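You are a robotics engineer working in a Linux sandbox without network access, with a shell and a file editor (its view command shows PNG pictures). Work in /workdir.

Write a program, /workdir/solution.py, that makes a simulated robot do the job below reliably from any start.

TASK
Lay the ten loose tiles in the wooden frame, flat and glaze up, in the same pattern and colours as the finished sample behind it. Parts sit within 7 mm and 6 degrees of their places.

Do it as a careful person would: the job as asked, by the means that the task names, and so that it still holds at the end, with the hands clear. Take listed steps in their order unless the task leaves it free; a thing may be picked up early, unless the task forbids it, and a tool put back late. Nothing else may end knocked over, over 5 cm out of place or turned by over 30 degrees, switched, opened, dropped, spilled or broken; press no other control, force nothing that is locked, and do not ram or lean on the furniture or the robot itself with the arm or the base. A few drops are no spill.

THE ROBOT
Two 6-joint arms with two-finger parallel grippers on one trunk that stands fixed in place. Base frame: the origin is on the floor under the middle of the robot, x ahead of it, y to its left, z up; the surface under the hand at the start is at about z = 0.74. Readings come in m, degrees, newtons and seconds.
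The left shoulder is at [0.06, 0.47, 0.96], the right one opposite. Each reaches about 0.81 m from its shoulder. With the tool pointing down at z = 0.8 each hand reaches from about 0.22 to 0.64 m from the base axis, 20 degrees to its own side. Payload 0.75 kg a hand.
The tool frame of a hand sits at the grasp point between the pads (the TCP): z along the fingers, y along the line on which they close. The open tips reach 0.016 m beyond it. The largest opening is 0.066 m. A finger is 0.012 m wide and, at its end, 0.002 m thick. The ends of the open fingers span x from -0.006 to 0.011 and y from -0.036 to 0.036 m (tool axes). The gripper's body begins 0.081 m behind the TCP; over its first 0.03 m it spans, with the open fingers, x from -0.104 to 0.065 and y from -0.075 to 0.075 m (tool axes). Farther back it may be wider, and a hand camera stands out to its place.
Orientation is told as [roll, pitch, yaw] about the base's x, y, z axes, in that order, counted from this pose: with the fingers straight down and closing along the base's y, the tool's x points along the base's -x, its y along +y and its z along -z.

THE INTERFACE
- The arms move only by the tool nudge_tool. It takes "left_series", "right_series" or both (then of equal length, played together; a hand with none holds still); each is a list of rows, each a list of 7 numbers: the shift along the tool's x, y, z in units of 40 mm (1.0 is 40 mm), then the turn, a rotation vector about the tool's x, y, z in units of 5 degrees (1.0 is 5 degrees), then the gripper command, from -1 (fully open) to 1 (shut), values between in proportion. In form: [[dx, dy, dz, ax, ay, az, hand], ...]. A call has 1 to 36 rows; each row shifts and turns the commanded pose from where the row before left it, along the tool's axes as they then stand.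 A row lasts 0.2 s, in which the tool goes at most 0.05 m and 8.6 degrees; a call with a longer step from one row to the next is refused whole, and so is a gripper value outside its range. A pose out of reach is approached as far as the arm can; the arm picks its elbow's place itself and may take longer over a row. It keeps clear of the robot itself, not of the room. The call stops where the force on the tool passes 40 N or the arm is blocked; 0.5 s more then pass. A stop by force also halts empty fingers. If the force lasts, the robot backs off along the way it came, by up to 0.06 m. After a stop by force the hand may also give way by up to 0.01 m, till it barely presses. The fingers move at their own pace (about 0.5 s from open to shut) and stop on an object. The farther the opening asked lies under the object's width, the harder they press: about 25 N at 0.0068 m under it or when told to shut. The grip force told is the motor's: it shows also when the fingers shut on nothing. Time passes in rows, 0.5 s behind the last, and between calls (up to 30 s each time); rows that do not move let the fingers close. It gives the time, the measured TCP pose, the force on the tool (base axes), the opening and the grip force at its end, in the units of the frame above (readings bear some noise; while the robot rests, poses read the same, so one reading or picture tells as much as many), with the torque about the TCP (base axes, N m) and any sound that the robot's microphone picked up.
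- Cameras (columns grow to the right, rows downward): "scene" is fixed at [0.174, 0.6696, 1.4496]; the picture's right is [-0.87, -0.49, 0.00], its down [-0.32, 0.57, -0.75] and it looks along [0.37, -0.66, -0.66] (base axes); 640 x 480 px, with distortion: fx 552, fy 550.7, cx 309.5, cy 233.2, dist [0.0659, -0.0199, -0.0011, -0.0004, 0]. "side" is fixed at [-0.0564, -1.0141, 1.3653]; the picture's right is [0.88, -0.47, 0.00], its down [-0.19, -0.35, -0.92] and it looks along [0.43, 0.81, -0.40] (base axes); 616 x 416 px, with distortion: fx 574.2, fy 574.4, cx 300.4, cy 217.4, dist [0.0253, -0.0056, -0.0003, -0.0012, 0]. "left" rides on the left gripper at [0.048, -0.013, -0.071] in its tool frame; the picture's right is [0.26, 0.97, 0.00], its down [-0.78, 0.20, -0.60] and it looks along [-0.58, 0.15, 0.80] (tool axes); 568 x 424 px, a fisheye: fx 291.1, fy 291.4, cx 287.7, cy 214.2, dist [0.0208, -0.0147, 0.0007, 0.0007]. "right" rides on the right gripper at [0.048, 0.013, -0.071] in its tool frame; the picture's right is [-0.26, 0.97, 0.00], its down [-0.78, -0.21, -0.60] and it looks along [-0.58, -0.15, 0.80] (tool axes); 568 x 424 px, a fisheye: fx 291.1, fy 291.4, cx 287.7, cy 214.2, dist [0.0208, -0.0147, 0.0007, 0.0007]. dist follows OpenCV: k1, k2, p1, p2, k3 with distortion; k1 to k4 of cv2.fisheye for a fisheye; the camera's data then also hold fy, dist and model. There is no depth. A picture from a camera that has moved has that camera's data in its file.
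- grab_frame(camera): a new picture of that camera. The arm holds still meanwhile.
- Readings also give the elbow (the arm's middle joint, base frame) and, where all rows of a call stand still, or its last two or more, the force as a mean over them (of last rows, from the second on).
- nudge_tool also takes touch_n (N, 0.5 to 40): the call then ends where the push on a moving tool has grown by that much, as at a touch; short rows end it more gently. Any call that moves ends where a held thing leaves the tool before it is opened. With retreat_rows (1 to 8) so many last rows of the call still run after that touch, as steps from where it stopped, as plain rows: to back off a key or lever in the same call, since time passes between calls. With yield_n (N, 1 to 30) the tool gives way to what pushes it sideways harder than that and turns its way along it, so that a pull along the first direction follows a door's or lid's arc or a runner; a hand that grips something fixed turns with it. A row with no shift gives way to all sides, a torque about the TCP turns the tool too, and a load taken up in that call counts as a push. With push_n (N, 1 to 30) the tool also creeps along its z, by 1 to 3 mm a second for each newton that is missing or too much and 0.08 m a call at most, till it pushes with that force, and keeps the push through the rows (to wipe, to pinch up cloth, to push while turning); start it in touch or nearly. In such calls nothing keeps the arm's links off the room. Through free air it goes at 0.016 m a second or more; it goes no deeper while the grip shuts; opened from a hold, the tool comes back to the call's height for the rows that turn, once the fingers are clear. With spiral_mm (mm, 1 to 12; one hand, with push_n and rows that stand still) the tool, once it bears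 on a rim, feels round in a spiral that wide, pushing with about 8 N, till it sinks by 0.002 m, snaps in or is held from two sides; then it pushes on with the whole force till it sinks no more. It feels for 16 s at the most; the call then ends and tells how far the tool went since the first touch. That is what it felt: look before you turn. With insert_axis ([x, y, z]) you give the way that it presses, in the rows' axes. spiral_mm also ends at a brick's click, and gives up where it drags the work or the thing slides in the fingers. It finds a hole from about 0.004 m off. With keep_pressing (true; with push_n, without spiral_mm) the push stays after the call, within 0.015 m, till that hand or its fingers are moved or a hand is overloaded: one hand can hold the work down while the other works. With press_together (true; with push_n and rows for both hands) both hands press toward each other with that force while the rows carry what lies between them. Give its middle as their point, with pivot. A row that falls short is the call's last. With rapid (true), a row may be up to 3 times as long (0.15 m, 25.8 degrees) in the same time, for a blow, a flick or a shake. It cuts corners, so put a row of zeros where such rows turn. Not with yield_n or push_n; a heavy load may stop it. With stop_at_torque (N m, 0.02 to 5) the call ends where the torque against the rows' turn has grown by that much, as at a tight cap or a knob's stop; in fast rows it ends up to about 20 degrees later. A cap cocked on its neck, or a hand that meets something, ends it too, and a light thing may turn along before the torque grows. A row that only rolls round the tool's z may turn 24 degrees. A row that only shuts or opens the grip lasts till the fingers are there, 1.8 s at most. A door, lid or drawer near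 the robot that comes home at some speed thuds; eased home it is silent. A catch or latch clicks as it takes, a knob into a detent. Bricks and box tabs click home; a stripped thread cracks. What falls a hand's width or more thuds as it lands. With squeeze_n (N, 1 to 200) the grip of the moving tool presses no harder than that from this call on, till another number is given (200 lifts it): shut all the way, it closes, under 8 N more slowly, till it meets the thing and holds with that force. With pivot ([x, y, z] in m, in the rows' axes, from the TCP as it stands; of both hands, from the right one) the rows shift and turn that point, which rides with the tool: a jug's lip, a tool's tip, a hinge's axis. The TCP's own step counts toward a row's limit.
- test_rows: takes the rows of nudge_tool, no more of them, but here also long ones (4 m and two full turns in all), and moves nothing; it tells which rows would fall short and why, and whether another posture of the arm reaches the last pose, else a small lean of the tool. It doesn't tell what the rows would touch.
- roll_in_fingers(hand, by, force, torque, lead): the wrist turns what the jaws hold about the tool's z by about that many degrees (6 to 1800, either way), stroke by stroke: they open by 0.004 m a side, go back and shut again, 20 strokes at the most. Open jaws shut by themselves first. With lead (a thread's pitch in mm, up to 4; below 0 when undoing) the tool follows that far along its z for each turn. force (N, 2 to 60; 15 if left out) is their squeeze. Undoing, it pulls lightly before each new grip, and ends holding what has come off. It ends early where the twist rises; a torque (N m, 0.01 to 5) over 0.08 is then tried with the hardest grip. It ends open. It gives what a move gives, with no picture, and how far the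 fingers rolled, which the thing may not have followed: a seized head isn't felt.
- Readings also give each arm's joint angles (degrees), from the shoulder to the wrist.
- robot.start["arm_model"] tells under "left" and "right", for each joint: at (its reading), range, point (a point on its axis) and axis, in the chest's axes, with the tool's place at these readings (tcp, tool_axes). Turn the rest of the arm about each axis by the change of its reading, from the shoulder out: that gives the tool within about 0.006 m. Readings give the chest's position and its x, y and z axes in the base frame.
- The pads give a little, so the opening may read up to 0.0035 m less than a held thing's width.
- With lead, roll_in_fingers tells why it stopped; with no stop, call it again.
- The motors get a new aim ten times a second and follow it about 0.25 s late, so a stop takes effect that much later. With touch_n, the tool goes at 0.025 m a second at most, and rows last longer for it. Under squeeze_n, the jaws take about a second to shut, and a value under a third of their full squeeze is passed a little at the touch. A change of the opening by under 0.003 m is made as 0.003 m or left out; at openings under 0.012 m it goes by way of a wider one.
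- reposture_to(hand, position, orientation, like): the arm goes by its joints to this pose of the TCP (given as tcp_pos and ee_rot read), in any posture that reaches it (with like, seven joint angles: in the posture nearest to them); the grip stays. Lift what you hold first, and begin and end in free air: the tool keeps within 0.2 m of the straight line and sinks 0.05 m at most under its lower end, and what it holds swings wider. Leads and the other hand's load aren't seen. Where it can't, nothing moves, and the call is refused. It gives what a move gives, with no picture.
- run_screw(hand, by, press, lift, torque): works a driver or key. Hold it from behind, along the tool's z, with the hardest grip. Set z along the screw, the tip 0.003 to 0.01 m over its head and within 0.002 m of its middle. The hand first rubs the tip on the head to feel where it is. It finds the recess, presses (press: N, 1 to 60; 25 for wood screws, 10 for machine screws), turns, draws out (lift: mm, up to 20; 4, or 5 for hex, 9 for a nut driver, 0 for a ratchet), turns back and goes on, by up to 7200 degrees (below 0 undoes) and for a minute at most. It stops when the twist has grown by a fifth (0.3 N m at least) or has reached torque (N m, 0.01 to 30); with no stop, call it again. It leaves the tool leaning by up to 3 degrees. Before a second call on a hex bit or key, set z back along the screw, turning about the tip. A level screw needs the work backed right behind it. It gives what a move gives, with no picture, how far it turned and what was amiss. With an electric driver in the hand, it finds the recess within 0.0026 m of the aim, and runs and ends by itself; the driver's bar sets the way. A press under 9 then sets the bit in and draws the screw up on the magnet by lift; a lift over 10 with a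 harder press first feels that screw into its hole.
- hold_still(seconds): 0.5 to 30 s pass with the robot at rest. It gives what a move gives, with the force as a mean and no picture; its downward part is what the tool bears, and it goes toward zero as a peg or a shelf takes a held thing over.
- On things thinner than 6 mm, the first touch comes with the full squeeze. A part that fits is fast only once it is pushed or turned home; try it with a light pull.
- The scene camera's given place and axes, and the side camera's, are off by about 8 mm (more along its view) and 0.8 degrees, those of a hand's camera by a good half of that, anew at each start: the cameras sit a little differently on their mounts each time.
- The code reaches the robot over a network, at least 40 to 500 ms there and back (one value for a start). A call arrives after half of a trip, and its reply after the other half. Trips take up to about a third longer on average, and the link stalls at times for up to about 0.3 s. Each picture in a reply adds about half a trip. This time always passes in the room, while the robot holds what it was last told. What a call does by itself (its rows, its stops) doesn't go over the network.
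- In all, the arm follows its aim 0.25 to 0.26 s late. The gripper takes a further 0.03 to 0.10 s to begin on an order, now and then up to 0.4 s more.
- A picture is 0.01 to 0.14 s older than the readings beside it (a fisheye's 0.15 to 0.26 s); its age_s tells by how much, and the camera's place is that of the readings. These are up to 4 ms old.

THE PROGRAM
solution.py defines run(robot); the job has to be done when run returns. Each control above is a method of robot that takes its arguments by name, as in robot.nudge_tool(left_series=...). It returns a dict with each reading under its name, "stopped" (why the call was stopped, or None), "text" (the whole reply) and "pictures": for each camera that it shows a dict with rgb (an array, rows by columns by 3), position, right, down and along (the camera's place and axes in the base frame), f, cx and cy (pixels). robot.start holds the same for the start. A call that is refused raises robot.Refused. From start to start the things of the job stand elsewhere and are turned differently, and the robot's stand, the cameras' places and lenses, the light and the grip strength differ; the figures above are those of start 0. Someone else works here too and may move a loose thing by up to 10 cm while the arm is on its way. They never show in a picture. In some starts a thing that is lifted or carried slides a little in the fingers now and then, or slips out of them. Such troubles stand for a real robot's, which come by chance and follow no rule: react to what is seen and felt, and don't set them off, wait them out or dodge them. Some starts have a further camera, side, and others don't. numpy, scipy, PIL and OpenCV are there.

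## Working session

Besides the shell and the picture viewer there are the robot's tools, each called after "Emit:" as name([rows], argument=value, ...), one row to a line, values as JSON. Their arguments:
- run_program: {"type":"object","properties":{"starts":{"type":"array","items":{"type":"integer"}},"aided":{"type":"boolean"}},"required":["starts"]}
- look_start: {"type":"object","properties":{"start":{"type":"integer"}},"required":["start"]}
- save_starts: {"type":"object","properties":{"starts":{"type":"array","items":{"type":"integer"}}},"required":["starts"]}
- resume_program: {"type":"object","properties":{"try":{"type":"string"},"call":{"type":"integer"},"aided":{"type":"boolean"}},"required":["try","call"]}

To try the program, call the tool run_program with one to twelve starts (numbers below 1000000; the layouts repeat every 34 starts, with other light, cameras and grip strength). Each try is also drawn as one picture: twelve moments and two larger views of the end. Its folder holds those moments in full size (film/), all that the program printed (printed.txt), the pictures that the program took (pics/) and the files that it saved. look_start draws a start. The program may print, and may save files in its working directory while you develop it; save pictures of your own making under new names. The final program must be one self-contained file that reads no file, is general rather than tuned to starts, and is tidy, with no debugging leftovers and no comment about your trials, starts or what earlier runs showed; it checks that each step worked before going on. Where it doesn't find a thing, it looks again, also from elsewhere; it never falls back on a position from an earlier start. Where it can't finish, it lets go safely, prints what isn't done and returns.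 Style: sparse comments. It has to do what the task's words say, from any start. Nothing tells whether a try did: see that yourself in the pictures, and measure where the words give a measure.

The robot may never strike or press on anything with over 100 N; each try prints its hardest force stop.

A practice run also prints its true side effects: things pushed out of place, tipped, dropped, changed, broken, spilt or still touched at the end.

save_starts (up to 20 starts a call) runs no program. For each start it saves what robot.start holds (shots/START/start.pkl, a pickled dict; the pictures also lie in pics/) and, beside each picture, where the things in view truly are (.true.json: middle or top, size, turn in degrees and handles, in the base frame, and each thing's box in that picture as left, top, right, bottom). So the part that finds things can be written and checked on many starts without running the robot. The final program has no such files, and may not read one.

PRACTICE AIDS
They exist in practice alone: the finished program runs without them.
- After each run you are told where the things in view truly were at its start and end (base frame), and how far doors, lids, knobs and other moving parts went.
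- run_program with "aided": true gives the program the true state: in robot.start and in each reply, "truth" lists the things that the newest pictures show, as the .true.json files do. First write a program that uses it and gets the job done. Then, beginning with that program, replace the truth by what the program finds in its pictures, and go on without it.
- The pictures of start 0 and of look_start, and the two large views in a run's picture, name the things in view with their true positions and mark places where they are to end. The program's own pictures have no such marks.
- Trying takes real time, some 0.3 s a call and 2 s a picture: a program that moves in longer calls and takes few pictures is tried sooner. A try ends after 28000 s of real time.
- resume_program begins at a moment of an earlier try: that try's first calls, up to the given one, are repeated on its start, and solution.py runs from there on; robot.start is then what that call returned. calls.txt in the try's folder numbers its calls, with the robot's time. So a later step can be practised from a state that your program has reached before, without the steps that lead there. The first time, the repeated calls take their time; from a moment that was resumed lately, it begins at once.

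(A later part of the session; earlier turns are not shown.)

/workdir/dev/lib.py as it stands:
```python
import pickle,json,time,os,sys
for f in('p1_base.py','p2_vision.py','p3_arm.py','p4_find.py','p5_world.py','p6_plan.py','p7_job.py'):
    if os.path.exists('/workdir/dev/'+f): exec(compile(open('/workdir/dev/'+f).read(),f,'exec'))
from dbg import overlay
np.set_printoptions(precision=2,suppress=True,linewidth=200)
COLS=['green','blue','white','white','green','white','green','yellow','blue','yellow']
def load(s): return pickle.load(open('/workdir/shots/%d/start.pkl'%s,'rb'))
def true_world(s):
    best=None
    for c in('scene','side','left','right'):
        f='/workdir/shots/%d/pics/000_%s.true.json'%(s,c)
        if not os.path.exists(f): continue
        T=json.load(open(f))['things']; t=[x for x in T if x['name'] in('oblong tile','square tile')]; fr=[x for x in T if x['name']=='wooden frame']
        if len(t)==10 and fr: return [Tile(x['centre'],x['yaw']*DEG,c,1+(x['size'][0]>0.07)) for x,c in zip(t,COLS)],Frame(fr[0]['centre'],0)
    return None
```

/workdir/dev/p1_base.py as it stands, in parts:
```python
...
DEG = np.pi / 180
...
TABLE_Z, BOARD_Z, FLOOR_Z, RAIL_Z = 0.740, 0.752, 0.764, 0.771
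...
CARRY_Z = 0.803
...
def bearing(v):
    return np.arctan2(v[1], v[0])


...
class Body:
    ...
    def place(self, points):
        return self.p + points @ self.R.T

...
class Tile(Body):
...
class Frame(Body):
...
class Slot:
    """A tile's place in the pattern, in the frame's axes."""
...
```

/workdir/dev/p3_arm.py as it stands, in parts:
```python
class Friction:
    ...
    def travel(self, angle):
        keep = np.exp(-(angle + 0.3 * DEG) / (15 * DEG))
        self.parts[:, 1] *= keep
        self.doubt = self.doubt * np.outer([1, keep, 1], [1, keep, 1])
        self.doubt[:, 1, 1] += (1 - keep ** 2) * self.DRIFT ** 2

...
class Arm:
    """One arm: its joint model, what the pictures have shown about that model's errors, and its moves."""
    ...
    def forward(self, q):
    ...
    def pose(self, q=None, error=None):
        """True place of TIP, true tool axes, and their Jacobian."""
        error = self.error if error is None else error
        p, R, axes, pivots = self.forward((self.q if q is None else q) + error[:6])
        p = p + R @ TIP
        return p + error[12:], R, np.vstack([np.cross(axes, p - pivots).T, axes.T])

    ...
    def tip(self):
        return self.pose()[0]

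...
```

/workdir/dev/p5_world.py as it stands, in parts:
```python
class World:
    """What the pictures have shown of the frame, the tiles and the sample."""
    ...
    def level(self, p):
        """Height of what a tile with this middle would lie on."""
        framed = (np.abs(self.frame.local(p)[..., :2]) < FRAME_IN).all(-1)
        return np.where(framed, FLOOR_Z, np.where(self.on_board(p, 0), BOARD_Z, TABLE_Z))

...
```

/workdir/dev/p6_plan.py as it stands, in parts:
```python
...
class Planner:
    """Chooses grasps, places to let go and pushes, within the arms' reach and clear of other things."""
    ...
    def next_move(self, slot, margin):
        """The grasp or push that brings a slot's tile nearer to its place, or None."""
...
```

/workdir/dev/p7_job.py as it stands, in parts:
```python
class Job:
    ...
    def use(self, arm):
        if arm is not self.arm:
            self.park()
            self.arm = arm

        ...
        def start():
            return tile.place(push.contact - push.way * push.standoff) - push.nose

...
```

View /workdir/runs/010_start0/film.png

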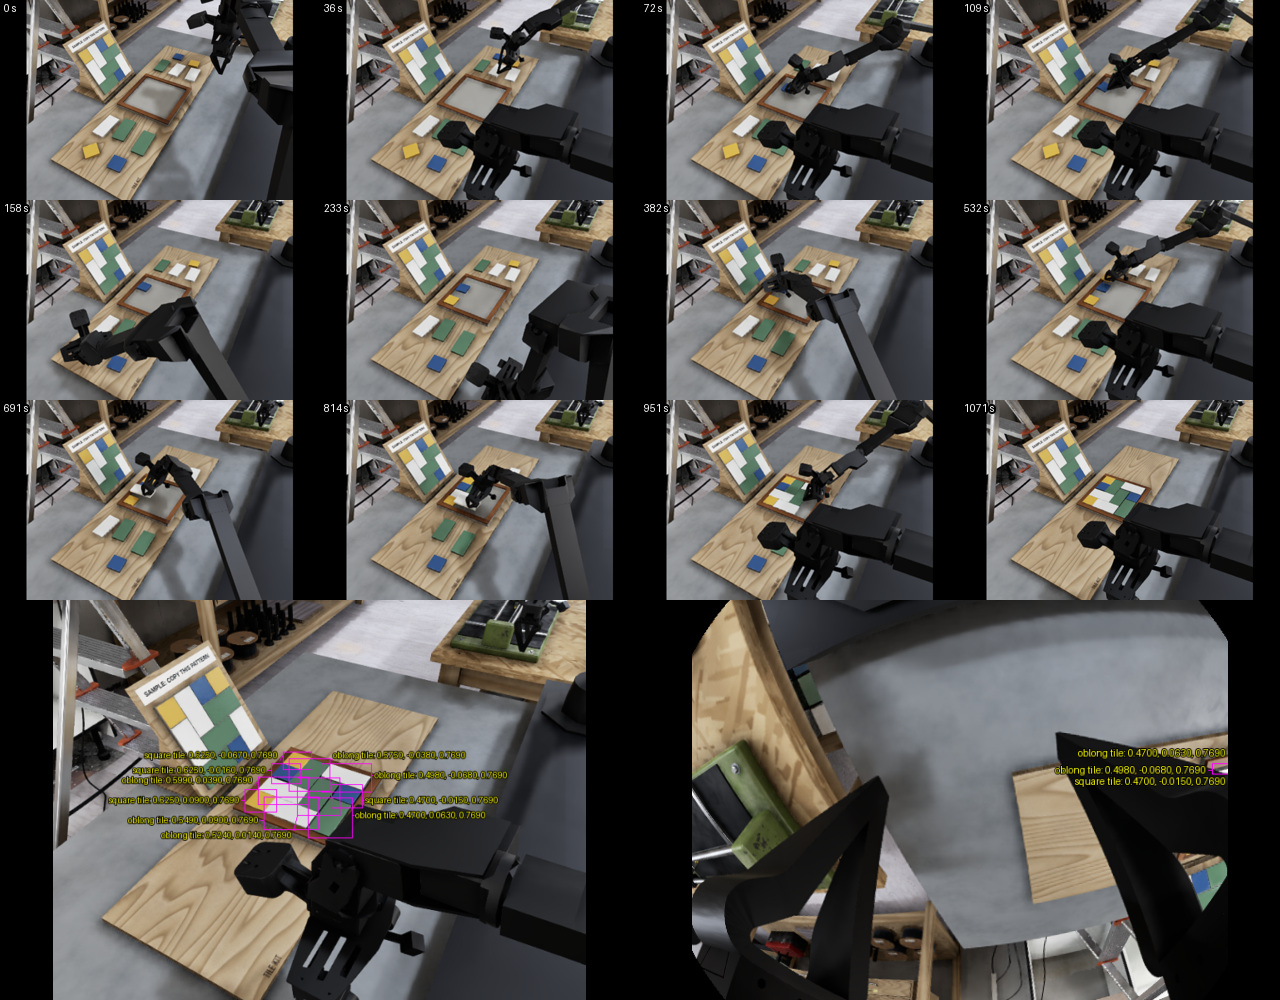

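```bash
cd /workdir/runs/010_start0; wc log.txt; grep -v "  look\|  landing" log.txt | cut -c1-190
```

```text
  449  6384 44074 log.txt
[5 13s]   stock 9 readings 0
[7 17s]   stock 10 readings 1
[9 23s]   stock 10 readings 1
[12 32s]   stock 10 readings 1
[14 36s]   stock 10 readings 2
[16 41s]   stock 10 readings 2
[16 41s] SURVEY frame [552.9, 11.9, 764.0] 0.14 readings 2 
   B1#0(-45.1,350.7,-7.0 y5.0 t0.0 fit0.38/3) true+(0.1,-0.7,0.0 y-0.0 t0)[0.36 0.   0.   0.96] 
   B1#1(50.5,-352.9,-7.0 y2.4 t0.0 fit0.00/0) true+(-0.5,2.9,0.0 y0.6 t0)[0.36 0.   0.   0.96] 
   W2#2(90.2,234.3,-7.0 y87.7 t0.0 fit0.69/7) true+(-0.2,0.7,0.0 y-0.7 t0)[0.36 0.09 0.   0.  ] 
   G2#3(90.7,-237.3,-7.0 y92.1 t0.0 fit0.74/6) true+(-0.7,2.3,0.0 y-0.1 t0)[0.36 0.   0.92 0.  ] 
   W2#4(-80.3,-236.8,-7.0 y94.1 t0.0 fit0.97/12) true+(0.3,1.8,0.0 y-0.1 t0)[0.36 0.06 0.   0.  ] 
   W2#5(5.1,-236.7,-7.0 y87.9 t0.0 fit0.81/10) true+(-0.1,1.7,0.0 y0.1 t0)[0.36 0.07 0.   0.  ] 
   Y1#6(65.2,351.2,-7.0 y54.1 t0.0 fit0.61/3) true+(-0.2,0.8,0.0 y-1.1 t0)[0.36 0.98 0.   0.  ] 
   Y1#7(-49.9,-329.9,-7.0 y3.8 t0.0 fit0.00/0) true+(-0.1,2.9,0.0 y1.2 t0)[0.36 0.95 0.   0.  ] 
   G2#8(-80.8,234.9,-7.0 y93.4 t0.0 fit0.49/6) true+(0.8,0.1,0.0 y-0.4 t0)[0.36 0.03 1.   0.  ] 
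   G2#9(18.4,216.8,-7.0 y95.0 t0.0 fit0.75/7) true+(-0.4,0.2,0.0 y-0.0 t0)[0.36 0.08 0.62 0.  ]
[16 41s] left err [-0.84, 0.02, 0.1, 2.41, -0.21, 0.31] [1.13, 3.53, -1.67] [-0.02, 0.05, -0.02] [6.26, 2.15, 3.87]
[16 41s] right err [1.76, 0.35, -0.54, -5.0, 0.34, -5.25] [3.34, -2.75, 2.48] [-0.19, 0.03, -0.08] [8.7, 2.91, 1.58]
[16 41s] 
   the blue tile at row 1, column 3 <- B1#1 
   the yellow tile at row 1, column 1 <- Y1#6 
   the yellow tile at row 1, column 4 <- Y1#7 
   the white tile at row 1, column 2 <- W2#5 
   the green tile at row 2, column 3 <- G2#3 
   the white tile at row 2, column 1 <- W2#2 
   the green tile at row 3, column 2 <- G2#9 
   the white tile at row 3, column 4 <- W2#4 
   the green tile at row 4, column 1 <- G2#8 
   the blue tile at row 4, column 3 <- B1#0
[16 41s] PICK right B1#1(50.5,-352.9,-7.0 y2.4 t0.0 fit0.00/0) true+(-0.5,2.9,0.0 y0.6 t0) az2 lean47 cost 3.22 pt [-5.5, 0.0, 0.0] open 66.0
[26 56s] SET the blue tile at row 1, column 3 slot [78.0, -26.0, 5.0] hold [-3.48, -0.29, 2.38] gap 49.0
[44 75s]   misfit [23.7, 0.49]
[44 75s] PICK right B1#1(54.3,-27.1,4.7 y-0.5 t2.9 PROP fit0.54/20) true+(-2.3,0.1,0.3 y-0.5 t0) az0 lean49 cost 3.67 pt [-11.0, 0.0, 0.0] open 57.0
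[54 85s] SET the blue tile at row 1, column 3 slot [78.0, -26.0, 5.0] hold [-8.28, -0.35, 6.8] gap 49.0
[66 96s]   misfit [20.09, 0.25]
[66 96s] PUSH right B1#1(57.9,-25.3,5.0 y-0.3 t0.0 fit0.65/18) true+(-0.9,0.3,0.0 y0.3 t0) az40 lean47 cost 0.32 dir0 len20.0 at [-25.0, -0.0, 0.3]
[77 112s] PUSH right B1#1(75.2,-29.1,5.0 y-11.1 t0.0 fit0.53/31) true+(-0.2,0.1,0.0 y0.1 t0) az36 lean47 cost 0.31 dir58 len5.0 at [15.0, -25.0, 0.3]
[87 122s] PUSH left B1#1(75.8,-22.1,5.0 y-3.8 t0.0 fit0.56/36) true+(0.2,-0.9,0.0 y-0.2 t0) az-39 lean47 cost 0.84 dir-103 len5.0 at [-15.0, 25.0, 0.3]
[98 144s] PICK left Y1#6(61.3,353.4,-7.0 y54.5 t0.0 fit0.00/0) true+(3.7,-1.4,0.0 y-1.5 t0) az-35 lean47 cost 0.32 pt [0.0, 0.0, 0.0] open 66.0
[108 158s] SET the yellow tile at row 1, column 1 slot [78.0, 78.0, 5.0] hold [-0.3, 0.44, 0.37] gap 49.0
[122 172s]   misfit [3.24, 0.03]
[122 172s] PUSH right B1#1(76.3,-30.7,5.0 y-1.2 t0.0 fit0.58/13) true+(-0.3,0.7,0.0 y-0.8 t0) az36 lean47 cost 0.73 dir88 len9.7 at [0.0, -25.0, 0.3]
[134 193s] PUSH left B1#1(75.4,-16.7,5.0 y3.0 t0.0 fit0.69/38) true+(-0.4,-0.3,0.0 y0.0 t0) az-38 lean47 cost 0.93 dir-76 len10.0 at [-0.0, 25.0, 0.3]
[137 204s] UPSET something has moved
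[137 204s] RECOVER
[139 206s] SEARCH B1#1(75.4,-16.7,5.0 y3.0 t0.0 fit0.00/0)LOST true+(-0.4,-0.3,0.0 y0.0 t0)
[144 225s]   -> B1#1(75.5,-17.4,5.0 y2.6 t0.0 fit0.00/0) true+(-0.5,0.4,0.0 y0.4 t0)
[144 225s] PUSH left B1#1(75.5,-17.4,5.0 y2.6 t0.0 fit0.00/0) true+(-0.5,0.4,0.0 y0.4 t0) az-38 lean47 cost 0.94 dir-77 len10.0 at [0.0, 25.0, 0.3]
[146 234s] STOP stopped in row 4 (left hand): the force on the tool passed its limit at 57 N (the readings are from after the stop); the commanded pose is now the measured one
[146 234s] UPSET stopped in row 4 (left hand): the force on the tool passed its limit at 57 N (the readings are from after the stop); the commanded pose is now the measured one
[146 234s] RECOVER
[149 237s] PUSH left B1#1(75.5,-17.4,5.0 y2.6 t0.0 fit0.00/0) true+(-0.5,0.4,0.0 y0.4 t0) az-38 lean47 cost 0.59 dir-77 len10.0 at [0.0, 25.0, 0.3]
[159 251s] PUSH right B1#1(76.3,-29.8,5.0 y-3.1 t0.0 fit0.61/34) true+(-0.3,-0.2,0.0 y0.1 t0) az36 lean47 cost 0.73 dir87 len9.6 at [-0.0, -25.0, 0.3]
[172 276s] PUSH left B1#1(75.8,-15.9,5.0 y0.6 t0.0 fit0.68/38) true+(0.2,-1.1,0.0 y0.4 t0) az-38 lean47 cost 0.93 dir-89 len10.0 at [-0.0, 25.0, 0.3]
[185 300s] PUSH right B1#1(76.4,-28.4,5.0 y-4.3 t0.0 fit0.58/34) true+(-0.4,0.4,0.0 y-0.7 t0) az36 lean47 cost 0.73 dir85 len8.6 at [-0.0, -25.0, 0.3]
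[197 323s] PUSH left B1#1(75.5,-14.4,5.0 y0.2 t0.0 fit0.68/38) true+(-0.5,-0.6,0.0 y-0.2 t0) az-38 lean47 cost 0.91 dir-79 len10.0 at [-3.0, 25.0, 0.3]
[209 346s] PUSH right B1#1(77.3,-27.3,5.0 y-2.9 t0.0 fit0.54/34) true+(-0.3,0.3,0.0 y-0.1 t0) az36 lean47 cost 0.74 dir87 len7.0 at [0.0, -25.0, 0.3]
[221 368s] PUSH left B1#1(76.9,-16.1,5.0 y1.0 t0.0 fit0.67/40) true+(0.1,-0.9,0.0 y0.0 t0) az-38 lean47 cost 0.96 dir-88 len10.0 at [3.0, 25.0, 0.3]
[233 391s] PUSH right B1#1(76.6,-29.2,5.0 y-7.2 t0.0 fit0.55/34) true+(-0.6,-0.8,0.0 y0.2 t0) az36 lean47 cost 0.81 dir63 len5.0 at [15.0, -25.0, 0.3]
[245 414s] PICK right Y1#7(-51.3,-327.9,-7.0 y3.8 t0.0 fit0.00/0) true+(1.3,0.9,0.0 y1.2 t0) az3 lean47 cost 0.39 pt [-5.5, 0.0, 0.0] open 66.0
[251 423s] UPSET something has moved
[251 423s] RECOVER
[253 425s] SEARCH Y1#7(-51.1,-328.2,-7.0 y3.9 t0.0 fit0.09/21)LOST true+(1.1,1.2,0.0 y1.1 t0)
[257 434s]   -> Y1#7(-50.9,-328.7,-7.0 y4.9 t0.0 fit0.09/21) true+(0.9,1.7,0.0 y0.1 t0)
[257 434s] SEARCH W2#10(-83.4,-223.0,9.4 y94.3 t6.7 PROP fit0.08/5)LOST true+(3.4,-12.0,-16.4 y-0.3 t0)
[261 446s]   -> W2#10(13.5,198.7,-0.3 y94.4 t1.0 PROP fit0.08/5) true+(4.5,18.3,-6.7 y0.6 t0)
[261 446s] PICK right Y1#7(-50.5,-329.4,-7.0 y5.0 t0.0 fit0.40/9) true+(0.5,2.4,0.0 y0.0 t0) az5 lean47 cost 0.41 pt [-5.5, 0.0, 0.0] open 66.0
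[269 457s] UPSET something has moved
[269 457s] RECOVER
[271 459s] SEARCH Y1#7(-50.1,-328.6,-7.0 y4.4 t0.0 fit0.12/20)LOST true+(0.1,1.6,0.0 y0.6 t0)
[275 468s]   -> Y1#7(-50.2,-329.1,-7.0 y4.7 t0.0 fit0.12/20) true+(0.2,2.1,0.0 y0.3 t0)
[275 468s] PICK right Y1#7(-50.2,-329.1,-7.0 y4.7 t0.0 fit0.12/20) true+(0.2,2.1,0.0 y0.3 t0) az4 lean47 cost 0.41 pt [-5.5, 0.0, 0.0] open 66.0
[283 480s] UPSET something has moved
[283 480s] RECOVER
[285 482s] SEARCH Y1#7(-49.8,-328.9,-7.0 y4.3 t0.0 fit0.17/20)LOST true+(-0.2,1.9,0.0 y0.7 t0)
[289 492s]   -> Y1#7(-50.3,-329.0,-7.0 y4.6 t0.0 fit0.17/20) true+(0.3,2.0,0.0 y0.4 t0)
[289 492s] PICK right Y1#7(-50.3,-329.0,-7.0 y4.6 t0.0 fit0.17/20) true+(0.3,2.0,0.0 y0.4 t0) az4 lean47 cost 0.42 pt [-5.5, 0.0, 0.0] open 66.0
[296 502s] UPSET something has moved
[296 502s] RECOVER
[298 504s] SEARCH Y1#7(-50.1,-329.0,-7.0 y4.4 t0.0 fit0.10/21)LOST true+(0.1,2.0,0.0 y0.6 t0)
[302 514s]   -> Y1#7(-50.3,-328.9,-7.0 y4.6 t0.0 fit0.10/21) true+(0.3,1.9,0.0 y0.4 t0)
[302 514s] PICK right Y1#7(-50.3,-328.9,-7.0 y4.6 t0.0 fit0.10/21) true+(0.3,1.9,0.0 y0.4 t0) az4 lean47 cost 0.43 pt [0.0, 0.0, 0.0] open 66.0
[311 526s] SET the yellow tile at row 1, column 4 slot [78.0, -78.0, 5.0] hold [-0.11, -0.37, 0.03] gap 49.0
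[329 545s]   misfit [1.45, 0.25]
[329 545s] PUSH left B1#1(76.3,-22.1,5.0 y0.5 t0.0 fit0.68/12) true+(-0.3,-0.9,0.0 y-0.5 t0) az-38 lean47 cost 0.95 dir-89 len7.9 at [0.0, 25.0, 0.3]
[341 568s] PICK right W2#5(4.3,-233.7,-7.0 y88.1 t0.0 fit0.61/4) true+(0.7,-1.3,0.0 y-0.1 t0) az87 lean35 cost 2.71 pt [0.0, 0.0, 0.0] open 66.0
[351 587s] SET the white tile at row 1, column 2 slot [52.0, 26.0, 5.0] hold [4.31, -0.16, -3.98] gap 49.1
[360 597s] UPSET the tile is not over its place
[360 597s]   misfit [95.3, 89.8]
[360 597s] RECOVER
[362 599s] SET the white tile at row 1, column 2 slot [52.0, 26.0, 5.0] hold [4.4, -0.13, -3.89] gap 49.1
[371 607s] UPSET the tile is not over its place
[371 607s]   misfit [94.9, 89.8]
[371 607s] RECOVER
[373 609s] SET the white tile at row 1, column 2 slot [52.0, 26.0, 5.0] hold [4.4, -0.15, -3.91] gap 49.1
[394 627s]   misfit [98.5, 89.4]
[394 627s] PUSH left Y1#6(76.7,76.0,5.0 y89.4 t0.0 fit0.57/3) true+(-0.7,-0.0,0.0 y0.6 t0) az-35 lean47 cost 1.17 dir89 len4.0 at [-25.0, -0.0, 0.3]
[406 650s] PICK left W2#5(-29.5,-29.6,5.0 y89.2 t0.0 fit0.00/0) true+(0.5,0.6,0.0 y-0.2 t0) az-90 lean41 cost 0.57 pt [23.8, -0.0, 0.0] open 66.0
[416 662s] SET the white tile at row 1, column 2 slot [52.0, 26.0, 5.0] hold [-11.87, 0.19, 9.12] gap 49.1
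[425 673s] UPSET the tile is not over its place
[425 673s]   misfit [12.15, 0.24]
[425 673s] RECOVER
[427 675s] SET the white tile at row 1, column 2 slot [52.0, 26.0, 5.0] hold [-13.08, 0.04, 8.69] gap 49.1
[440 687s] UPSET the tile is not over its place
[440 687s]   misfit [7.34, 1.48]
[440 687s] RECOVER
[442 689s] SET the white tile at row 1, column 2 slot [52.0, 26.0, 5.0] hold [-14.76, -0.07, 8.59] gap 49.1
[454 699s] UPSET the tile is not over its place
[454 699s]   misfit [20.89, 0.14]
[454 699s] RECOVER
[456 701s] SET the white tile at row 1, column 2 slot [52.0, 26.0, 5.0] hold [-14.65, -0.15, 8.33] gap 49.1
[480 722s]   misfit [5.31, 0.36]
[480 722s] SEARCH W2#10(16.2,199.4,-3.6 y93.9 t2.0 PROP fit0.37/6)LOST true+(1.8,17.6,-3.4 y1.1 t0)
[484 730s]   -> W2#10(46.0,39.1,13.2 y0.1 t0.7 PROP fit0.37/6) true+(-0.0,-13.1,-8.2 y-0.1 t0)
[484 730s] PUSH right W2#5(46.6,26.5,5.0 y-179.9 t0.0 fit0.86/8) true+(-0.6,-0.5,0.0 y-0.1 t0) az42 lean47 cost 0.75 dir90 len3.4 at [7.71, 25.0, 0.3]
[497 754s] PICK right G2#3(90.1,-236.7,-7.0 y92.3 t0.0 fit0.00/0) true+(-0.1,1.7,0.0 y-0.3 t0) az92 lean35 cost 0.75 pt [-34.0, 0.0, 0.0] open 66.0
[508 769s] SET the green tile at row 2, column 3 slot [26.0, -52.0, 5.0] hold [-26.44, 0.66, 20.46] gap 49.1
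[529 788s]   misfit [2.31, 0.15]
[529 788s] PICK left W2#2(92.2,234.4,-7.0 y86.4 t0.0 fit0.56/8) true+(-3.2,0.6,0.0 y0.6 t0) az-93 lean29 cost 0.57 pt [23.8, -0.0, 0.0] open 66.0
[540 808s] SET the white tile at row 2, column 1 slot [0.0, 78.0, 5.0] hold [-22.46, -0.13, 11.96] gap 49.3
[549 820s] UPSET the tile is not over its place
[549 820s]   misfit [11.33, 1.5]
[549 820s] RECOVER
[551 822s] SET the white tile at row 2, column 1 slot [0.0, 78.0, 5.0] hold [-17.24, -0.33, 6.9] gap 49.3
[567 837s]   misfit [1.45, 0.14]
[567 837s] PICK left G2#9(19.0,219.1,-7.0 y95.0 t0.0 fit0.70/18) true+(-2.0,-2.1,0.0 y-0.0 t0) az-84 lean35 cost 0.02 pt [0.0, 0.0, 0.0] open 66.0
[577 851s] SET the green tile at row 3, column 2 slot [-26.0, 0.0, 5.0] hold [-1.05, -0.1, -0.42] gap 49.3
[589 864s]   misfit [5.2, 0.05]
[589 864s] PUSH right G2#3(23.8,-50.6,5.0 y89.8 t0.0 fit0.79/21) true+(0.2,-0.4,0.0 y0.2 t0) az15 lean36 cost 0.58 dir0 len6.2 at [-12.73, 25.0, 0.3]
[601 886s] PICK right W2#4(-82.6,-235.4,-7.0 y93.8 t0.0 fit0.00/0) true+(1.6,0.4,0.0 y0.2 t0) az-85 lean35 cost 0.16 pt [0.0, 0.0, 0.0] open 66.0
[616 906s] STOP stopped in row 5 (right hand): the held thing left the tool; the commanded pose is now the measured one
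[616 906s] UPSET stopped in row 5 (right hand): the held thing left the tool; the commanded pose is now the measured one
[616 906s] RECOVER
[619 908s] SEARCH W2#4(-80.3,-231.8,0.0 y93.5 t0.0 fit0.67/51)LOST true+(2.3,-1.2,-7.0 y1.5 t0)
[621 913s]   -> W2#4(-79.6,-234.6,-7.0 y94.7 t0.0 fit0.67/51) true+(1.6,1.6,0.0 y0.3 t0)
[621 913s] PICK right W2#4(-79.6,-234.6,-7.0 y94.7 t0.0 fit0.67/51) true+(1.6,1.6,0.0 y0.3 t0) az-84 lean29 cost 0.16 pt [0.0, 0.0, 0.0] open 66.0
[630 926s] SET the white tile at row 3, column 4 slot [-52.0, -78.0, 5.0] hold [2.69, -0.23, -3.32] gap 49.3
[644 942s]   misfit [0.86, 0.47]
[644 942s] PUSH right G2#9(-29.6,4.0,5.0 y89.2 t0.0 fit0.43/14) true+(-1.4,-1.0,0.0 y0.8 t0) az23 lean36 cost 0.13 dir0 len7.4 at [5.9, 25.0, 0.3]
[655 954s] PUSH right W2#2(-1.7,78.0,5.0 y179.9 t0.0 fit0.58/12) true+(0.7,1.0,0.0 y0.1 t0) az51 lean47 cost 0.34 dir0 len5.6 at [51.0, -0.0, 0.3]
[666 967s] PICK left G2#8(-81.2,234.8,-7.0 y93.1 t0.0 fit0.52/17) true+(0.2,-0.8,0.0 y-0.1 t0) az-87 lean29 cost 0.01 pt [0.0, 0.0, 0.0] open 66.0
[677 987s] SET the green tile at row 4, column 1 slot [-78.0, 52.0, 5.0] hold [-1.58, 0.02, 0.31] gap 49.3
[688 998s]   misfit [1.61, 0.05]
[688 998s] PUSH left W2#4(-52.0,-76.2,5.0 y-179.4 t0.0 fit0.88/8) true+(1.0,-0.8,0.0 y0.4 t0) az-74 lean36 cost 0.16 dir-89 len3.6 at [10.08, -25.0, 0.3]
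[699 1011s] PUSH left G2#8(-76.5,51.7,5.0 y89.4 t0.0 fit0.00/2) true+(0.5,-1.7,0.0 y0.6 t0) az-72 lean25 cost 0.38 dir89 len2.4 at [-51.0, 0.0, 0.3]
[709 1021s] PICK left B1#0(-46.2,350.8,-7.0 y5.1 t0.0 fit0.00/0) true+(0.2,-1.8,0.0 y-0.1 t0) az5 lean35 cost 0.02 pt [0.0, 0.0, 0.0] open 66.0
[719 1035s] SET the blue tile at row 4, column 3 slot [-78.0, -26.0, 5.0] hold [-1.07, -0.2, 1.04] gap 49.0
[733 1050s]   misfit [1.04, 0.07]
[738 1065s] INSPECTED 
   [2.5 0.2] B1#1(79.7,-27.9,5.0 y0.2 t0.0 fit0.66/10) true+(-0.7,0.9,0.0 y-0.2 t0) 
   [1.8 0.4] Y1#6(78.9,79.6,5.0 y90.4 t0.0 fit0.42/10) true+(0.1,-0.6,0.0 y-0.4 t0) 
   [1.1 0.2] Y1#7(79.0,-78.3,5.0 y0.2 t0.0 fit0.74/11) true+(-0.0,0.3,0.0 y-0.2 t0) 
   [4.1 0.1] W2#5(51.8,29.2,7.6 y-179.9 t0.9 PROP fit0.00/0) true+(1.2,-1.2,-2.6 y-0.1 t0) 
   [4.3 0. ] G2#3(29.0,-48.9,5.0 y90.0 t0.0 fit0.61/21) true+(-0.0,-0.1,0.0 y0.0 t0) 
   [3.7 0.1] W2#2(3.1,80.1,5.0 y-180.1 t0.0 fit0.43/14) true+(-0.1,-1.1,0.0 y0.1 t0) 
   [3.2 0.3] G2#9(-22.9,0.5,5.0 y89.7 t0.0 fit0.44/14) true+(0.9,2.5,0.0 y0.3 t0) 
   [3.6 0.1] W2#4(-48.6,-78.9,5.0 y-180.1 t0.0 fit0.95/11) true+(0.6,-0.1,0.0 y0.1 t0) 
   [1.7 0.2] G2#8(-76.5,52.8,5.0 y90.2 t0.0 fit0.74/19) true+(0.5,-0.8,0.0 y-0.2 t0) 
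   [1.3 0.1] B1#0(-76.8,-25.7,5.0 y0.1 t0.0 fit0.70/15) true+(0.8,-0.3,0.0 y-0.1 t0)
[738 1065s] STUCK there is no way to move the white tile at row 1, column 2
[739 1071s] END cpu 58.49
```

```bash
cd /workdir/runs/010_start0; sed -n '/^\[16 41s\] PICK/,/^\[160 /p' log.txt | cut -c1-170 | head -70; sed -n 136,150p calls.txt | cut -c1-250
```

```text
[16 41s] PICK right B1#1(50.5,-352.9,-7.0 y2.4 t0.0 fit0.00/0) true+(-0.5,2.9,0.0 y0.6 t0) az2 lean47 cost 3.22 pt [-5.5, 0.0, 0.0] open 66.0
[18 48s]   look r fit 0.79 tip [41.4, -354.2, 39.1] B1#1(50.6,-353.6,-7.0 y2.8 t0.0 fit0.70/20) true+(-0.6,3.6,0.0 y0.2 t0)
[23 53s]   look r fit 0.61 tip [45.7, -355.1, -7.3] B1#1(50.6,-353.5,-7.0 y2.4 t0.0 fit0.53/14) true+(-0.6,3.5,0.0 y0.6 t0)
[26 56s]   look r fit 0.73 tip [43.8, -354.2, 31.8] B1#1(47.8,-354.3,33.0 y2.9 t2.3 fit0.54/4) true+(0.2,3.3,-1.0 y0.1 t3)
[26 56s] SET the blue tile at row 1, column 3 slot [78.0, -26.0, 5.0] hold [-3.48, -0.29, 2.38] gap 49.0
[28 61s]   look r fit 0.76 tip [40.4, -22.9, 36.6] B1#1(44.3,-23.0,34.2 y0.1 t4.7 fit0.48/7) true+(-1.3,1.0,-0.2 y-0.1 t4)
[28 61s]   landing [50.6, -25.8, 5.0] lift 2.0 cost 2.76
[32 64s]   look r fit 0.72 tip [47.0, -24.7, 21.5] B1#1(51.1,-24.8,19.6 y-0.1 t0.3 fit0.44/7) true+(-2.1,0.8,-1.6 y0.1 t0)
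[32 64s]   landing [52.6, -26.2, 5.0] lift 2.0 cost 2.66
[35 67s]   look r fit 0.74 tip [47.0, -25.2, 16.7] B1#1(51.0,-25.5,14.3 y-0.3 t0.6 fit0.50/6) true+(-2.0,0.5,-0.3 y0.3 t0)
[35 67s]   landing [54.6, -26.2, 5.0] lift 2.0 cost 2.56
[38 69s]   look r fit 0.72 tip [50.6, -26.9, 18.6] B1#1(54.7,-27.3,16.4 y-0.8 t0.5 fit0.50/7) true+(-1.7,0.3,-0.4 y-0.2 t0)
[38 69s]   landing [54.6, -26.2, 5.0] lift 2.0 cost 2.55
[41 72s]   look r fit 0.72 tip [49.5, -26.7, 9.4] B1#1(53.2,-26.9,6.6 y-0.7 t1.5 fit0.47/8) true+(-1.2,-0.1,1.4 y-0.3 t1)
[44 75s]   look r fit 0.76 tip [50.5, -26.4, 39.4] B1#1(54.3,-27.1,4.7 y-0.5 t2.9 PROP fit0.54/20) true+(-2.3,0.1,0.3 y-0.5 t0)
[44 75s]   misfit [23.7, 0.49]
[44 75s] PICK right B1#1(54.3,-27.1,4.7 y-0.5 t2.9 PROP fit0.54/20) true+(-2.3,0.1,0.3 y-0.5 t0) az0 lean49 cost 3.67 pt [-11.0, 0.0, 0.0] open 57.0
[46 76s]   look r fit 0.76 tip [44.4, -26.9, 40.1] B1#1(54.6,-27.1,4.6 y-0.4 t3.0 PROP fit0.51/19) true+(-2.6,0.1,0.4 y-0.6 t0)
[51 82s]   look r fit 0.69 tip [44.3, -25.6, 3.7] B1#1(54.4,-26.1,5.0 y-0.6 t0.0 fit0.66/9) true+(-2.4,-0.9,0.0 y-0.4 t0)
[54 85s]   look r fit 0.74 tip [45.1, -24.8, 38.8] B1#1(55.6,-25.2,40.8 y-1.0 t1.0 fit0.36/5) true+(-2.6,-0.8,0.2 y-0.0 t1)
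[54 85s] SET the blue tile at row 1, column 3 slot [78.0, -26.0, 5.0] hold [-8.28, -0.35, 6.8] gap 49.0
[56 87s]   look r fit 0.74 tip [47.4, -27.9, 36.1] B1#1(58.0,-28.2,38.0 y0.2 t0.7 fit0.39/4) true+(-2.0,0.2,0.0 y-0.2 t0)
[56 87s]   landing [58.6, -26.2, 5.0] lift 2.0 cost 2.35
[60 90s]   look r fit 0.72 tip [48.1, -25.0, 17.1] B1#1(58.1,-25.1,18.9 y-0.2 t0.0 fit0.42/4) true+(-1.1,0.1,2.1 y0.2 t0)
[60 90s]   landing [58.6, -25.8, 5.0] lift 2.0 cost 2.36
[63 93s]   look r fit 0.77 tip [48.2, -24.5, 6.9] B1#1(58.5,-24.7,9.1 y-0.2 t0.0 fit0.56/4) true+(-1.5,-0.3,-0.1 y0.2 t0)
[66 96s]   look r fit 0.75 tip [49.0, -25.6, 41.9] B1#1(57.9,-25.3,5.0 y-0.3 t0.0 fit0.65/18) true+(-0.9,0.3,0.0 y0.3 t0)
[66 96s]   misfit [20.09, 0.25]
[66 96s] PUSH right B1#1(57.9,-25.3,5.0 y-0.3 t0.0 fit0.65/18) true+(-0.9,0.3,0.0 y0.3 t0) az40 lean47 cost 0.32 dir0 len20.0 at [-25.0, -0.0, 0.3]
[68 101s]   look r fit 0.70 tip [22.8, -23.6, 39.0] B1#1(57.9,-24.9,5.0 y-0.2 t0.0 fit0.43/26) true+(-0.9,-0.1,0.0 y0.2 t0)
[73 106s]   look r fit 0.71 tip [24.9, -24.1, 5.8] B1#1(58.2,-25.5,5.0 y-0.7 t0.0 fit0.53/13) true+(-1.2,0.5,0.0 y0.7 t0)
[77 112s]   look r fit 0.71 tip [46.7, -18.8, 40.0] B1#1(75.2,-29.1,5.0 y-11.1 t0.0 fit0.53/31) true+(-0.2,0.1,0.0 y0.1 t0)
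[77 112s] PUSH right B1#1(75.2,-29.1,5.0 y-11.1 t0.0 fit0.53/31) true+(-0.2,0.1,0.0 y0.1 t0) az36 lean47 cost 0.31 dir58 len5.0 at [15.0, -25.0, 0.3]
[79 114s]   look r fit 0.69 tip [82.2, -65.8, 37.4] B1#1(75.0,-28.4,5.0 y-10.7 t0.0 fit0.50/33) true+(0.0,-0.6,0.0 y-0.3 t0)
[84 119s]   look r fit 0.70 tip [82.7, -62.5, 4.8] B1#1(74.4,-28.1,5.0 y-10.7 t0.0 fit0.39/20) true+(0.6,-0.9,0.0 y-0.3 t0)
[87 122s]   look r fit 0.69 tip [88.3, -55.0, 39.9] B1#1(75.8,-22.1,5.0 y-3.8 t0.0 fit0.56/36) true+(0.2,-0.9,0.0 y-0.2 t0)
[87 122s] PUSH left B1#1(75.8,-22.1,5.0 y-3.8 t0.0 fit0.56/36) true+(0.2,-0.9,0.0 y-0.2 t0) az-39 lean47 cost 0.84 dir-103 len5.0 at [-15.0, 25.0, 0.3]
[90 136s]   look l fit 0.75 tip [66.7, 9.1, 39.4] B1#1(76.1,-23.5,5.0 y-3.6 t0.0 fit0.55/31) true+(-0.1,0.5,0.0 y-0.4 t0)
[95 141s]   look l fit 0.73 tip [64.6, 6.6, 6.0] B1#1(76.1,-24.1,5.0 y-3.6 t0.0 fit0.53/14) true+(-0.1,1.1,0.0 y-0.4 t0)
[98 144s]   look l fit 0.70 tip [59.8, 0.2, 32.9] B1#1(76.0,-29.5,5.0 y-1.6 t0.0 fit0.61/31) true+(-0.0,-0.5,0.0 y-0.4 t0)
[98 144s] PICK left Y1#6(61.3,353.4,-7.0 y54.5 t0.0 fit0.00/0) true+(3.7,-1.4,0.0 y-1.5 t0) az-35 lean47 cost 0.32 pt [0.0, 0.0, 0.0] open 66.0
[100 149s]   look l fit 0.69 tip [61.2, 346.7, 37.3] Y1#6(61.6,354.6,-7.0 y53.9 t0.0 fit0.47/21) true+(3.4,-2.6,0.0 y-0.9 t0)
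[105 154s]   look l fit 0.56 tip [61.8, 354.3, -6.9] Y1#6(62.5,354.3,-7.0 y53.4 t0.0 fit0.30/16) true+(2.5,-2.3,0.0 y-0.4 t0)
[108 158s]   look l fit 0.69 tip [62.8, 354.9, 36.3] Y1#6(63.4,354.9,36.4 y54.1 t3.0 fit0.62/10) true+(2.6,-1.9,-0.4 y-0.1 t3)
[108 158s] SET the yellow tile at row 1, column 1 slot [78.0, 78.0, 5.0] hold [-0.3, 0.44, 0.37] gap 49.0
[110 162s]   look l fit 0.58 tip [76.3, 71.1, 39.0] Y1#6(78.2,70.8,34.8 y90.2 t3.0 fit0.54/13) true+(-2.2,-0.8,0.2 y-0.2 t3)
[110 162s]   landing [76.6, 76.6, 5.0] lift 2.0 cost 0.04
[114 165s]   look l fit 0.56 tip [74.9, 75.5, 22.6] Y1#6(74.3,75.3,18.5 y89.1 t0.7 fit0.50/15) true+(-0.3,-0.3,0.5 y-0.1 t1)
[114 165s]   landing [76.6, 76.6, 5.0] lift 2.0 cost 0.12
[117 168s]   look l fit 0.55 tip [77.9, 76.1, 24.4] Y1#6(77.1,75.9,20.5 y89.4 t1.1 fit0.47/15) true+(-0.1,-0.9,0.5 y0.6 t1)
[117 168s]   landing [76.6, 76.6, 5.0] lift 2.0 cost 0.12
[119 170s]   look l fit 0.60 tip [77.1, 75.9, 10.8] Y1#6(75.9,75.8,7.1 y89.7 t0.4 fit0.59/15) true+(0.1,0.2,-0.1 y0.3 t1)
[122 172s]   look l fit 0.66 tip [78.2, 76.1, 40.4] Y1#6(75.8,75.6,5.0 y90.0 t0.0 fit0.53/22) true+(0.2,0.4,0.0 y0.0 t0)
[122 172s]   misfit [3.24, 0.03]
[122 172s] PUSH right B1#1(76.3,-30.7,5.0 y-1.2 t0.0 fit0.58/13) true+(-0.3,0.7,0.0 y-0.8 t0) az36 lean47 cost 0.73 dir88 len9.7 at [0.0, -25.0, 0.3]
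[125 183s]   look r fit 0.69 tip [74.9, -63.5, 37.6] B1#1(76.3,-29.1,5.0 y-1.5 t0.0 fit0.68/37) true+(-0.3,-0.9,0.0 y-0.5 t0)
[130 188s]   look r fit 0.70 tip [77.6, -62.2, 5.7] B1#1(75.7,-29.1,5.0 y-1.6 t0.0 fit0.66/26) true+(0.3,-0.9,0.0 y-0.4 t0)
[134 193s]   look r fit 0.69 tip [78.2, -48.7, 40.9] B1#1(75.4,-16.7,5.0 y3.0 t0.0 fit0.69/38) true+(-0.4,-0.3,0.0 y0.0 t0)
[134 193s] PUSH left B1#1(75.4,-16.7,5.0 y3.0 t0.0 fit0.69/38) true+(-0.4,-0.3,0.0 y0.0 t0) az-38 lean47 cost 0.93 dir-76 len10.0 at [-0.0, 25.0, 0.3]
[137 204s] UPSET something has moved
[137 204s]   look l NOFIT tip [111.0, -66.4, 315.3] B1#1(75.4,-16.7,5.0 y3.0 t0.0 fit0.00/0)LOST true+(-0.4,-0.3,0.0 y0.0 t0)
[137 204s] RECOVER
[139 206s]   look l NOFIT tip [111.0, -66.6, 315.4]
[139 206s] SEARCH B1#1(75.4,-16.7,5.0 y3.0 t0.0 fit0.00/0)LOST true+(-0.4,-0.3,0.0 y0.0 t0)
[142 220s]   look r fit 0.75 tip [-61.4, -108.5, 136.3]
[144 225s]   look r fit 0.73 tip [1.7, -119.2, 115.5]
[144 225s]   -> B1#1(75.5,-17.4,5.0 y2.6 t0.0 fit0.00/0) true+(-0.5,0.4,0.0 y0.4 t0)
[144 225s] PUSH left B1#1(75.5,-17.4,5.0 y2.6 t0.0 fit0.00/0) true+(-0.5,0.4,0.0 y0.4 t0) az-38 lean47 cost 0.94 dir-77 len10.0 at [0.0, 25.0, 0.3]
[146 234s] STOP stopped in row 4 (left hand): the force on the tool passed its limit at 57 N (the readings are from after the stop); the commanded pose is now the measure
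[146 234s] UPSET stopped in row 4 (left hand): the force on the tool passed its limit at 57 N (the readings are from after the stop); the commanded pose is now the measur
136 204.3 s nudge_tool
137 204.4 s grab_frame
138 206.2 s nudge_tool
139 206.3 s grab_frame
140 215.0 s nudge_tool
141 219.9 s nudge_tool
142 220.1 s grab_frame
143 225.4 s nudge_tool
144 225.6 s grab_frame
145 232.6 s nudge_tool
146 234.3 s nudge_tool
147 235.9 s nudge_tool
148 236.8 s reposture_to
149 237.0 s grab_frame
150 242.0 s nudge_tool
```

```bash
cd /workdir/dev && cat >> lib.py <<'EOF'
def restore(path):
    d=pickle.load(open(path,'rb')); s=int(path.split('_start')[1].split('/')[0])
    st=load(s if os.path.exists('/workdir/shots/%d'%s) else 0)
    class Rb: start=st
    job=Job(Rb); fr=Frame(d['frame']['p'],0); fr.R=d['frame']['R']; w=job.world=World(Frame(d['board']['p']-[0.01,0,0],bearing(d['board']['R'][:,0]))); w.frame=fr
    for t in d['tiles']:
        T=Tile(t['p'],0,t['colour'],t['cells']); T.R,T.flat,T.found=t['R'],t['flat'],t['found']; T.carrier=fr if T.flat and w.level(T.p)==FLOOR_Z else None; w.tiles.append(T)
    for a in job.arms:
        a.error,a.q=d['arms'][a.name]['error'],d['arms'][a.name]['q']; a.command=a.q; a.aim=a.forward(a.q)[:2]
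        if a.name==d['arm']: job.arm=a
    pl=job.plan=Planner.__new__(Planner); pl.world,pl.arms,pl.arm,pl.rng,pl.slots=w,job.arms,job.arm,np.random.default_rng(0),[]
    for x in d['slots']:
        S=Slot(x['cells'],x['colour']); S.tile,S.done,S.tries,S.widened=w.tiles[x['tile']],x['done'],x['tries'],x['widened']; pl.slots.append(S)
    return job,pl.slots[d['slot']]
EOF
cat > t_tr.py <<'EOF'
from lib import *
job,slot=restore(sys.argv[1])
m=job.plan.next_move(slot,0.003); print(type(m).__name__,m.arm.name)
def follow(self,path,free=True):
    print(self.name,'from',self.q/DEG)
    for q in path: p,R,_=self.pose(q); print('   ',np.round(q/DEG),np.round(p*1e3),np.round(R[:,2],2))
    self.q=path[-1]
Arm.follow=follow
job.use(m.arm)
t=m.tile; tip=t.place(m.contact-m.way*m.standoff)-m.nose
job.travel(np.r_[tip[:2],CARRY_Z],m.axes,0)
EOF
python3 t_tr.py /workdir/runs/010_start0/s134.pkl | tail -42; python3 -c "
import pickle;print(pickle.load(open('/workdir/shots/0/start.pkl','rb'))['arm_model']['left']['range'])"
```

```text
    [35. 55. 60.  8. 16.  2.] [632. -37. 805.] [ 0.59  0.46 -0.66]
    [35. 55. 60.  8. 16.  2.] [632. -37. 805.] [ 0.59  0.46 -0.66]
    [35. 50. 68.  8. 15.  3.] [616. -54. 812.] [ 0.58  0.44 -0.68]
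    [35. 46. 74.  8. 15.  4.] [600. -72. 819.] [ 0.56  0.43 -0.71]
    [34. 41. 80.  8. 16.  6.] [584. -89. 827.] [ 0.55  0.41 -0.73]
    [34. 37. 85.  8. 17.  7.] [ 569. -106.  834.] [ 0.53  0.39 -0.75]
    [33. 33. 90.  8. 18.  8.] [ 553. -123.  841.] [ 0.51  0.37 -0.78]
    [33. 29. 95.  7. 19. 10.] [ 537. -140.  849.] [ 0.49  0.35 -0.8 ]
    [32. 25. 99.  7. 21. 11.] [ 521. -158.  856.] [ 0.47  0.33 -0.82]
    [ 31.  22. 103.   7.  23.  12.] [ 505. -175.  863.] [ 0.45  0.31 -0.84]
    [ 31.  18. 106.   7.  25.  13.] [ 489. -192.  871.] [ 0.43  0.29 -0.86]
    [ 30.  14. 109.   7.  28.  14.] [ 473. -209.  878.] [ 0.4   0.26 -0.88]
    [ 29.  11. 112.   7.  30.  15.] [ 457. -226.  885.] [ 0.38  0.24 -0.89]
    [ 28.   7. 115.   7.  33.  16.] [ 441. -244.  892.] [ 0.36  0.22 -0.91]
    [ 27.   4. 117.   7.  36.  16.] [ 425. -261.  900.] [ 0.33  0.2  -0.92]
    [ 26.   0. 120.   6.  39.  17.] [ 409. -278.  907.] [ 0.31  0.18 -0.94]
    [ 25.  -3. 122.   6.  43.  17.] [ 393. -295.  914.] [ 0.28  0.15 -0.95]
    [ 24.  -7. 124.   6.  47.  18.] [ 377. -312.  922.] [ 0.25  0.13 -0.96]
    [ 22. -10. 125.   6.  50.  18.] [ 361. -330.  929.] [ 0.22  0.11 -0.97]
    [ 20. -13. 127.   6.  54.  18.] [ 346. -347.  936.] [ 0.2   0.09 -0.98]
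    [ 18. -17. 128.   6.  58.  17.] [ 330. -364.  944.] [ 0.17  0.07 -0.98]
    [ 16. -20. 129.   6.  62.  17.] [ 314. -381.  951.] [ 0.13  0.05 -0.99]
    [ 13. -23. 130.   6.  67.  16.] [ 298. -398.  958.] [ 0.1   0.03 -0.99]
    [ 10. -26. 131.   5.  71.  14.] [ 282. -416.  965.] [ 0.07  0.02 -1.  ]
    [  7. -28. 131.   5.  75.  12.] [ 266. -433.  973.] [ 0.03  0.01 -1.  ]
    [  3. -31. 132.   5.  79.   9.] [ 250. -450.  980.] [ 0. -0. -1.]
left from [ 29.5    0.92 133.73  61.39  -0.2  -38.71]
    [ 30.   1. 134.  61.  -0. -39.] [438. 266. 894.] [ 0.63 -0.33 -0.7 ]
    [ 30.   1. 134.  61.  -0. -39.] [438. 266. 894.] [ 0.63 -0.33 -0.7 ]
    [ 31.   5. 130.  57.  -1. -35.] [453. 248. 887.] [ 0.63 -0.34 -0.7 ]
    [ 32.  10. 125.  52.  -1. -32.] [468. 229. 880.] [ 0.62 -0.35 -0.7 ]
    [ 33.  14. 121.  47.  -2. -29.] [482. 211. 873.] [ 0.62 -0.36 -0.69]
    [ 34.  18. 117.  42.  -1. -26.] [497. 193. 866.] [ 0.62 -0.38 -0.69]
    [ 35.  22. 112.  37.  -1. -23.] [511. 174. 859.] [ 0.62 -0.4  -0.68]
    [ 35.  26. 107.  32.   0. -20.] [526. 156. 852.] [ 0.61 -0.41 -0.68]
    [ 36.  30. 101.  27.   1. -18.] [541. 137. 845.] [ 0.6  -0.43 -0.67]
    [ 36.  34.  95.  22.   3. -15.] [555. 119. 838.] [ 0.59 -0.44 -0.67]
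    [ 37.  38.  89.  17.   6. -12.] [570. 101. 831.] [ 0.58 -0.46 -0.67]
    [37. 43. 82. 13.  9. -9.] [584.  82. 824.] [ 0.58 -0.47 -0.67]
    [38. 47. 74.  8. 12. -6.] [599.  64. 817.] [ 0.57 -0.47 -0.68]
    [38. 52. 64.  3. 16. -3.] [614.  46. 810.] [ 0.57 -0.46 -0.68]
    [39. 58. 53. -2. 21. -1.] [628.  27. 803.] [ 0.57 -0.45 -0.68]
[[-175.0, 175.0], [-104.0, 70.0], [0.0, 0.0], [2.0, 178.0], [-175.0, 175.0], [-105.0, 126.0], [-175.0, 175.0]]
```

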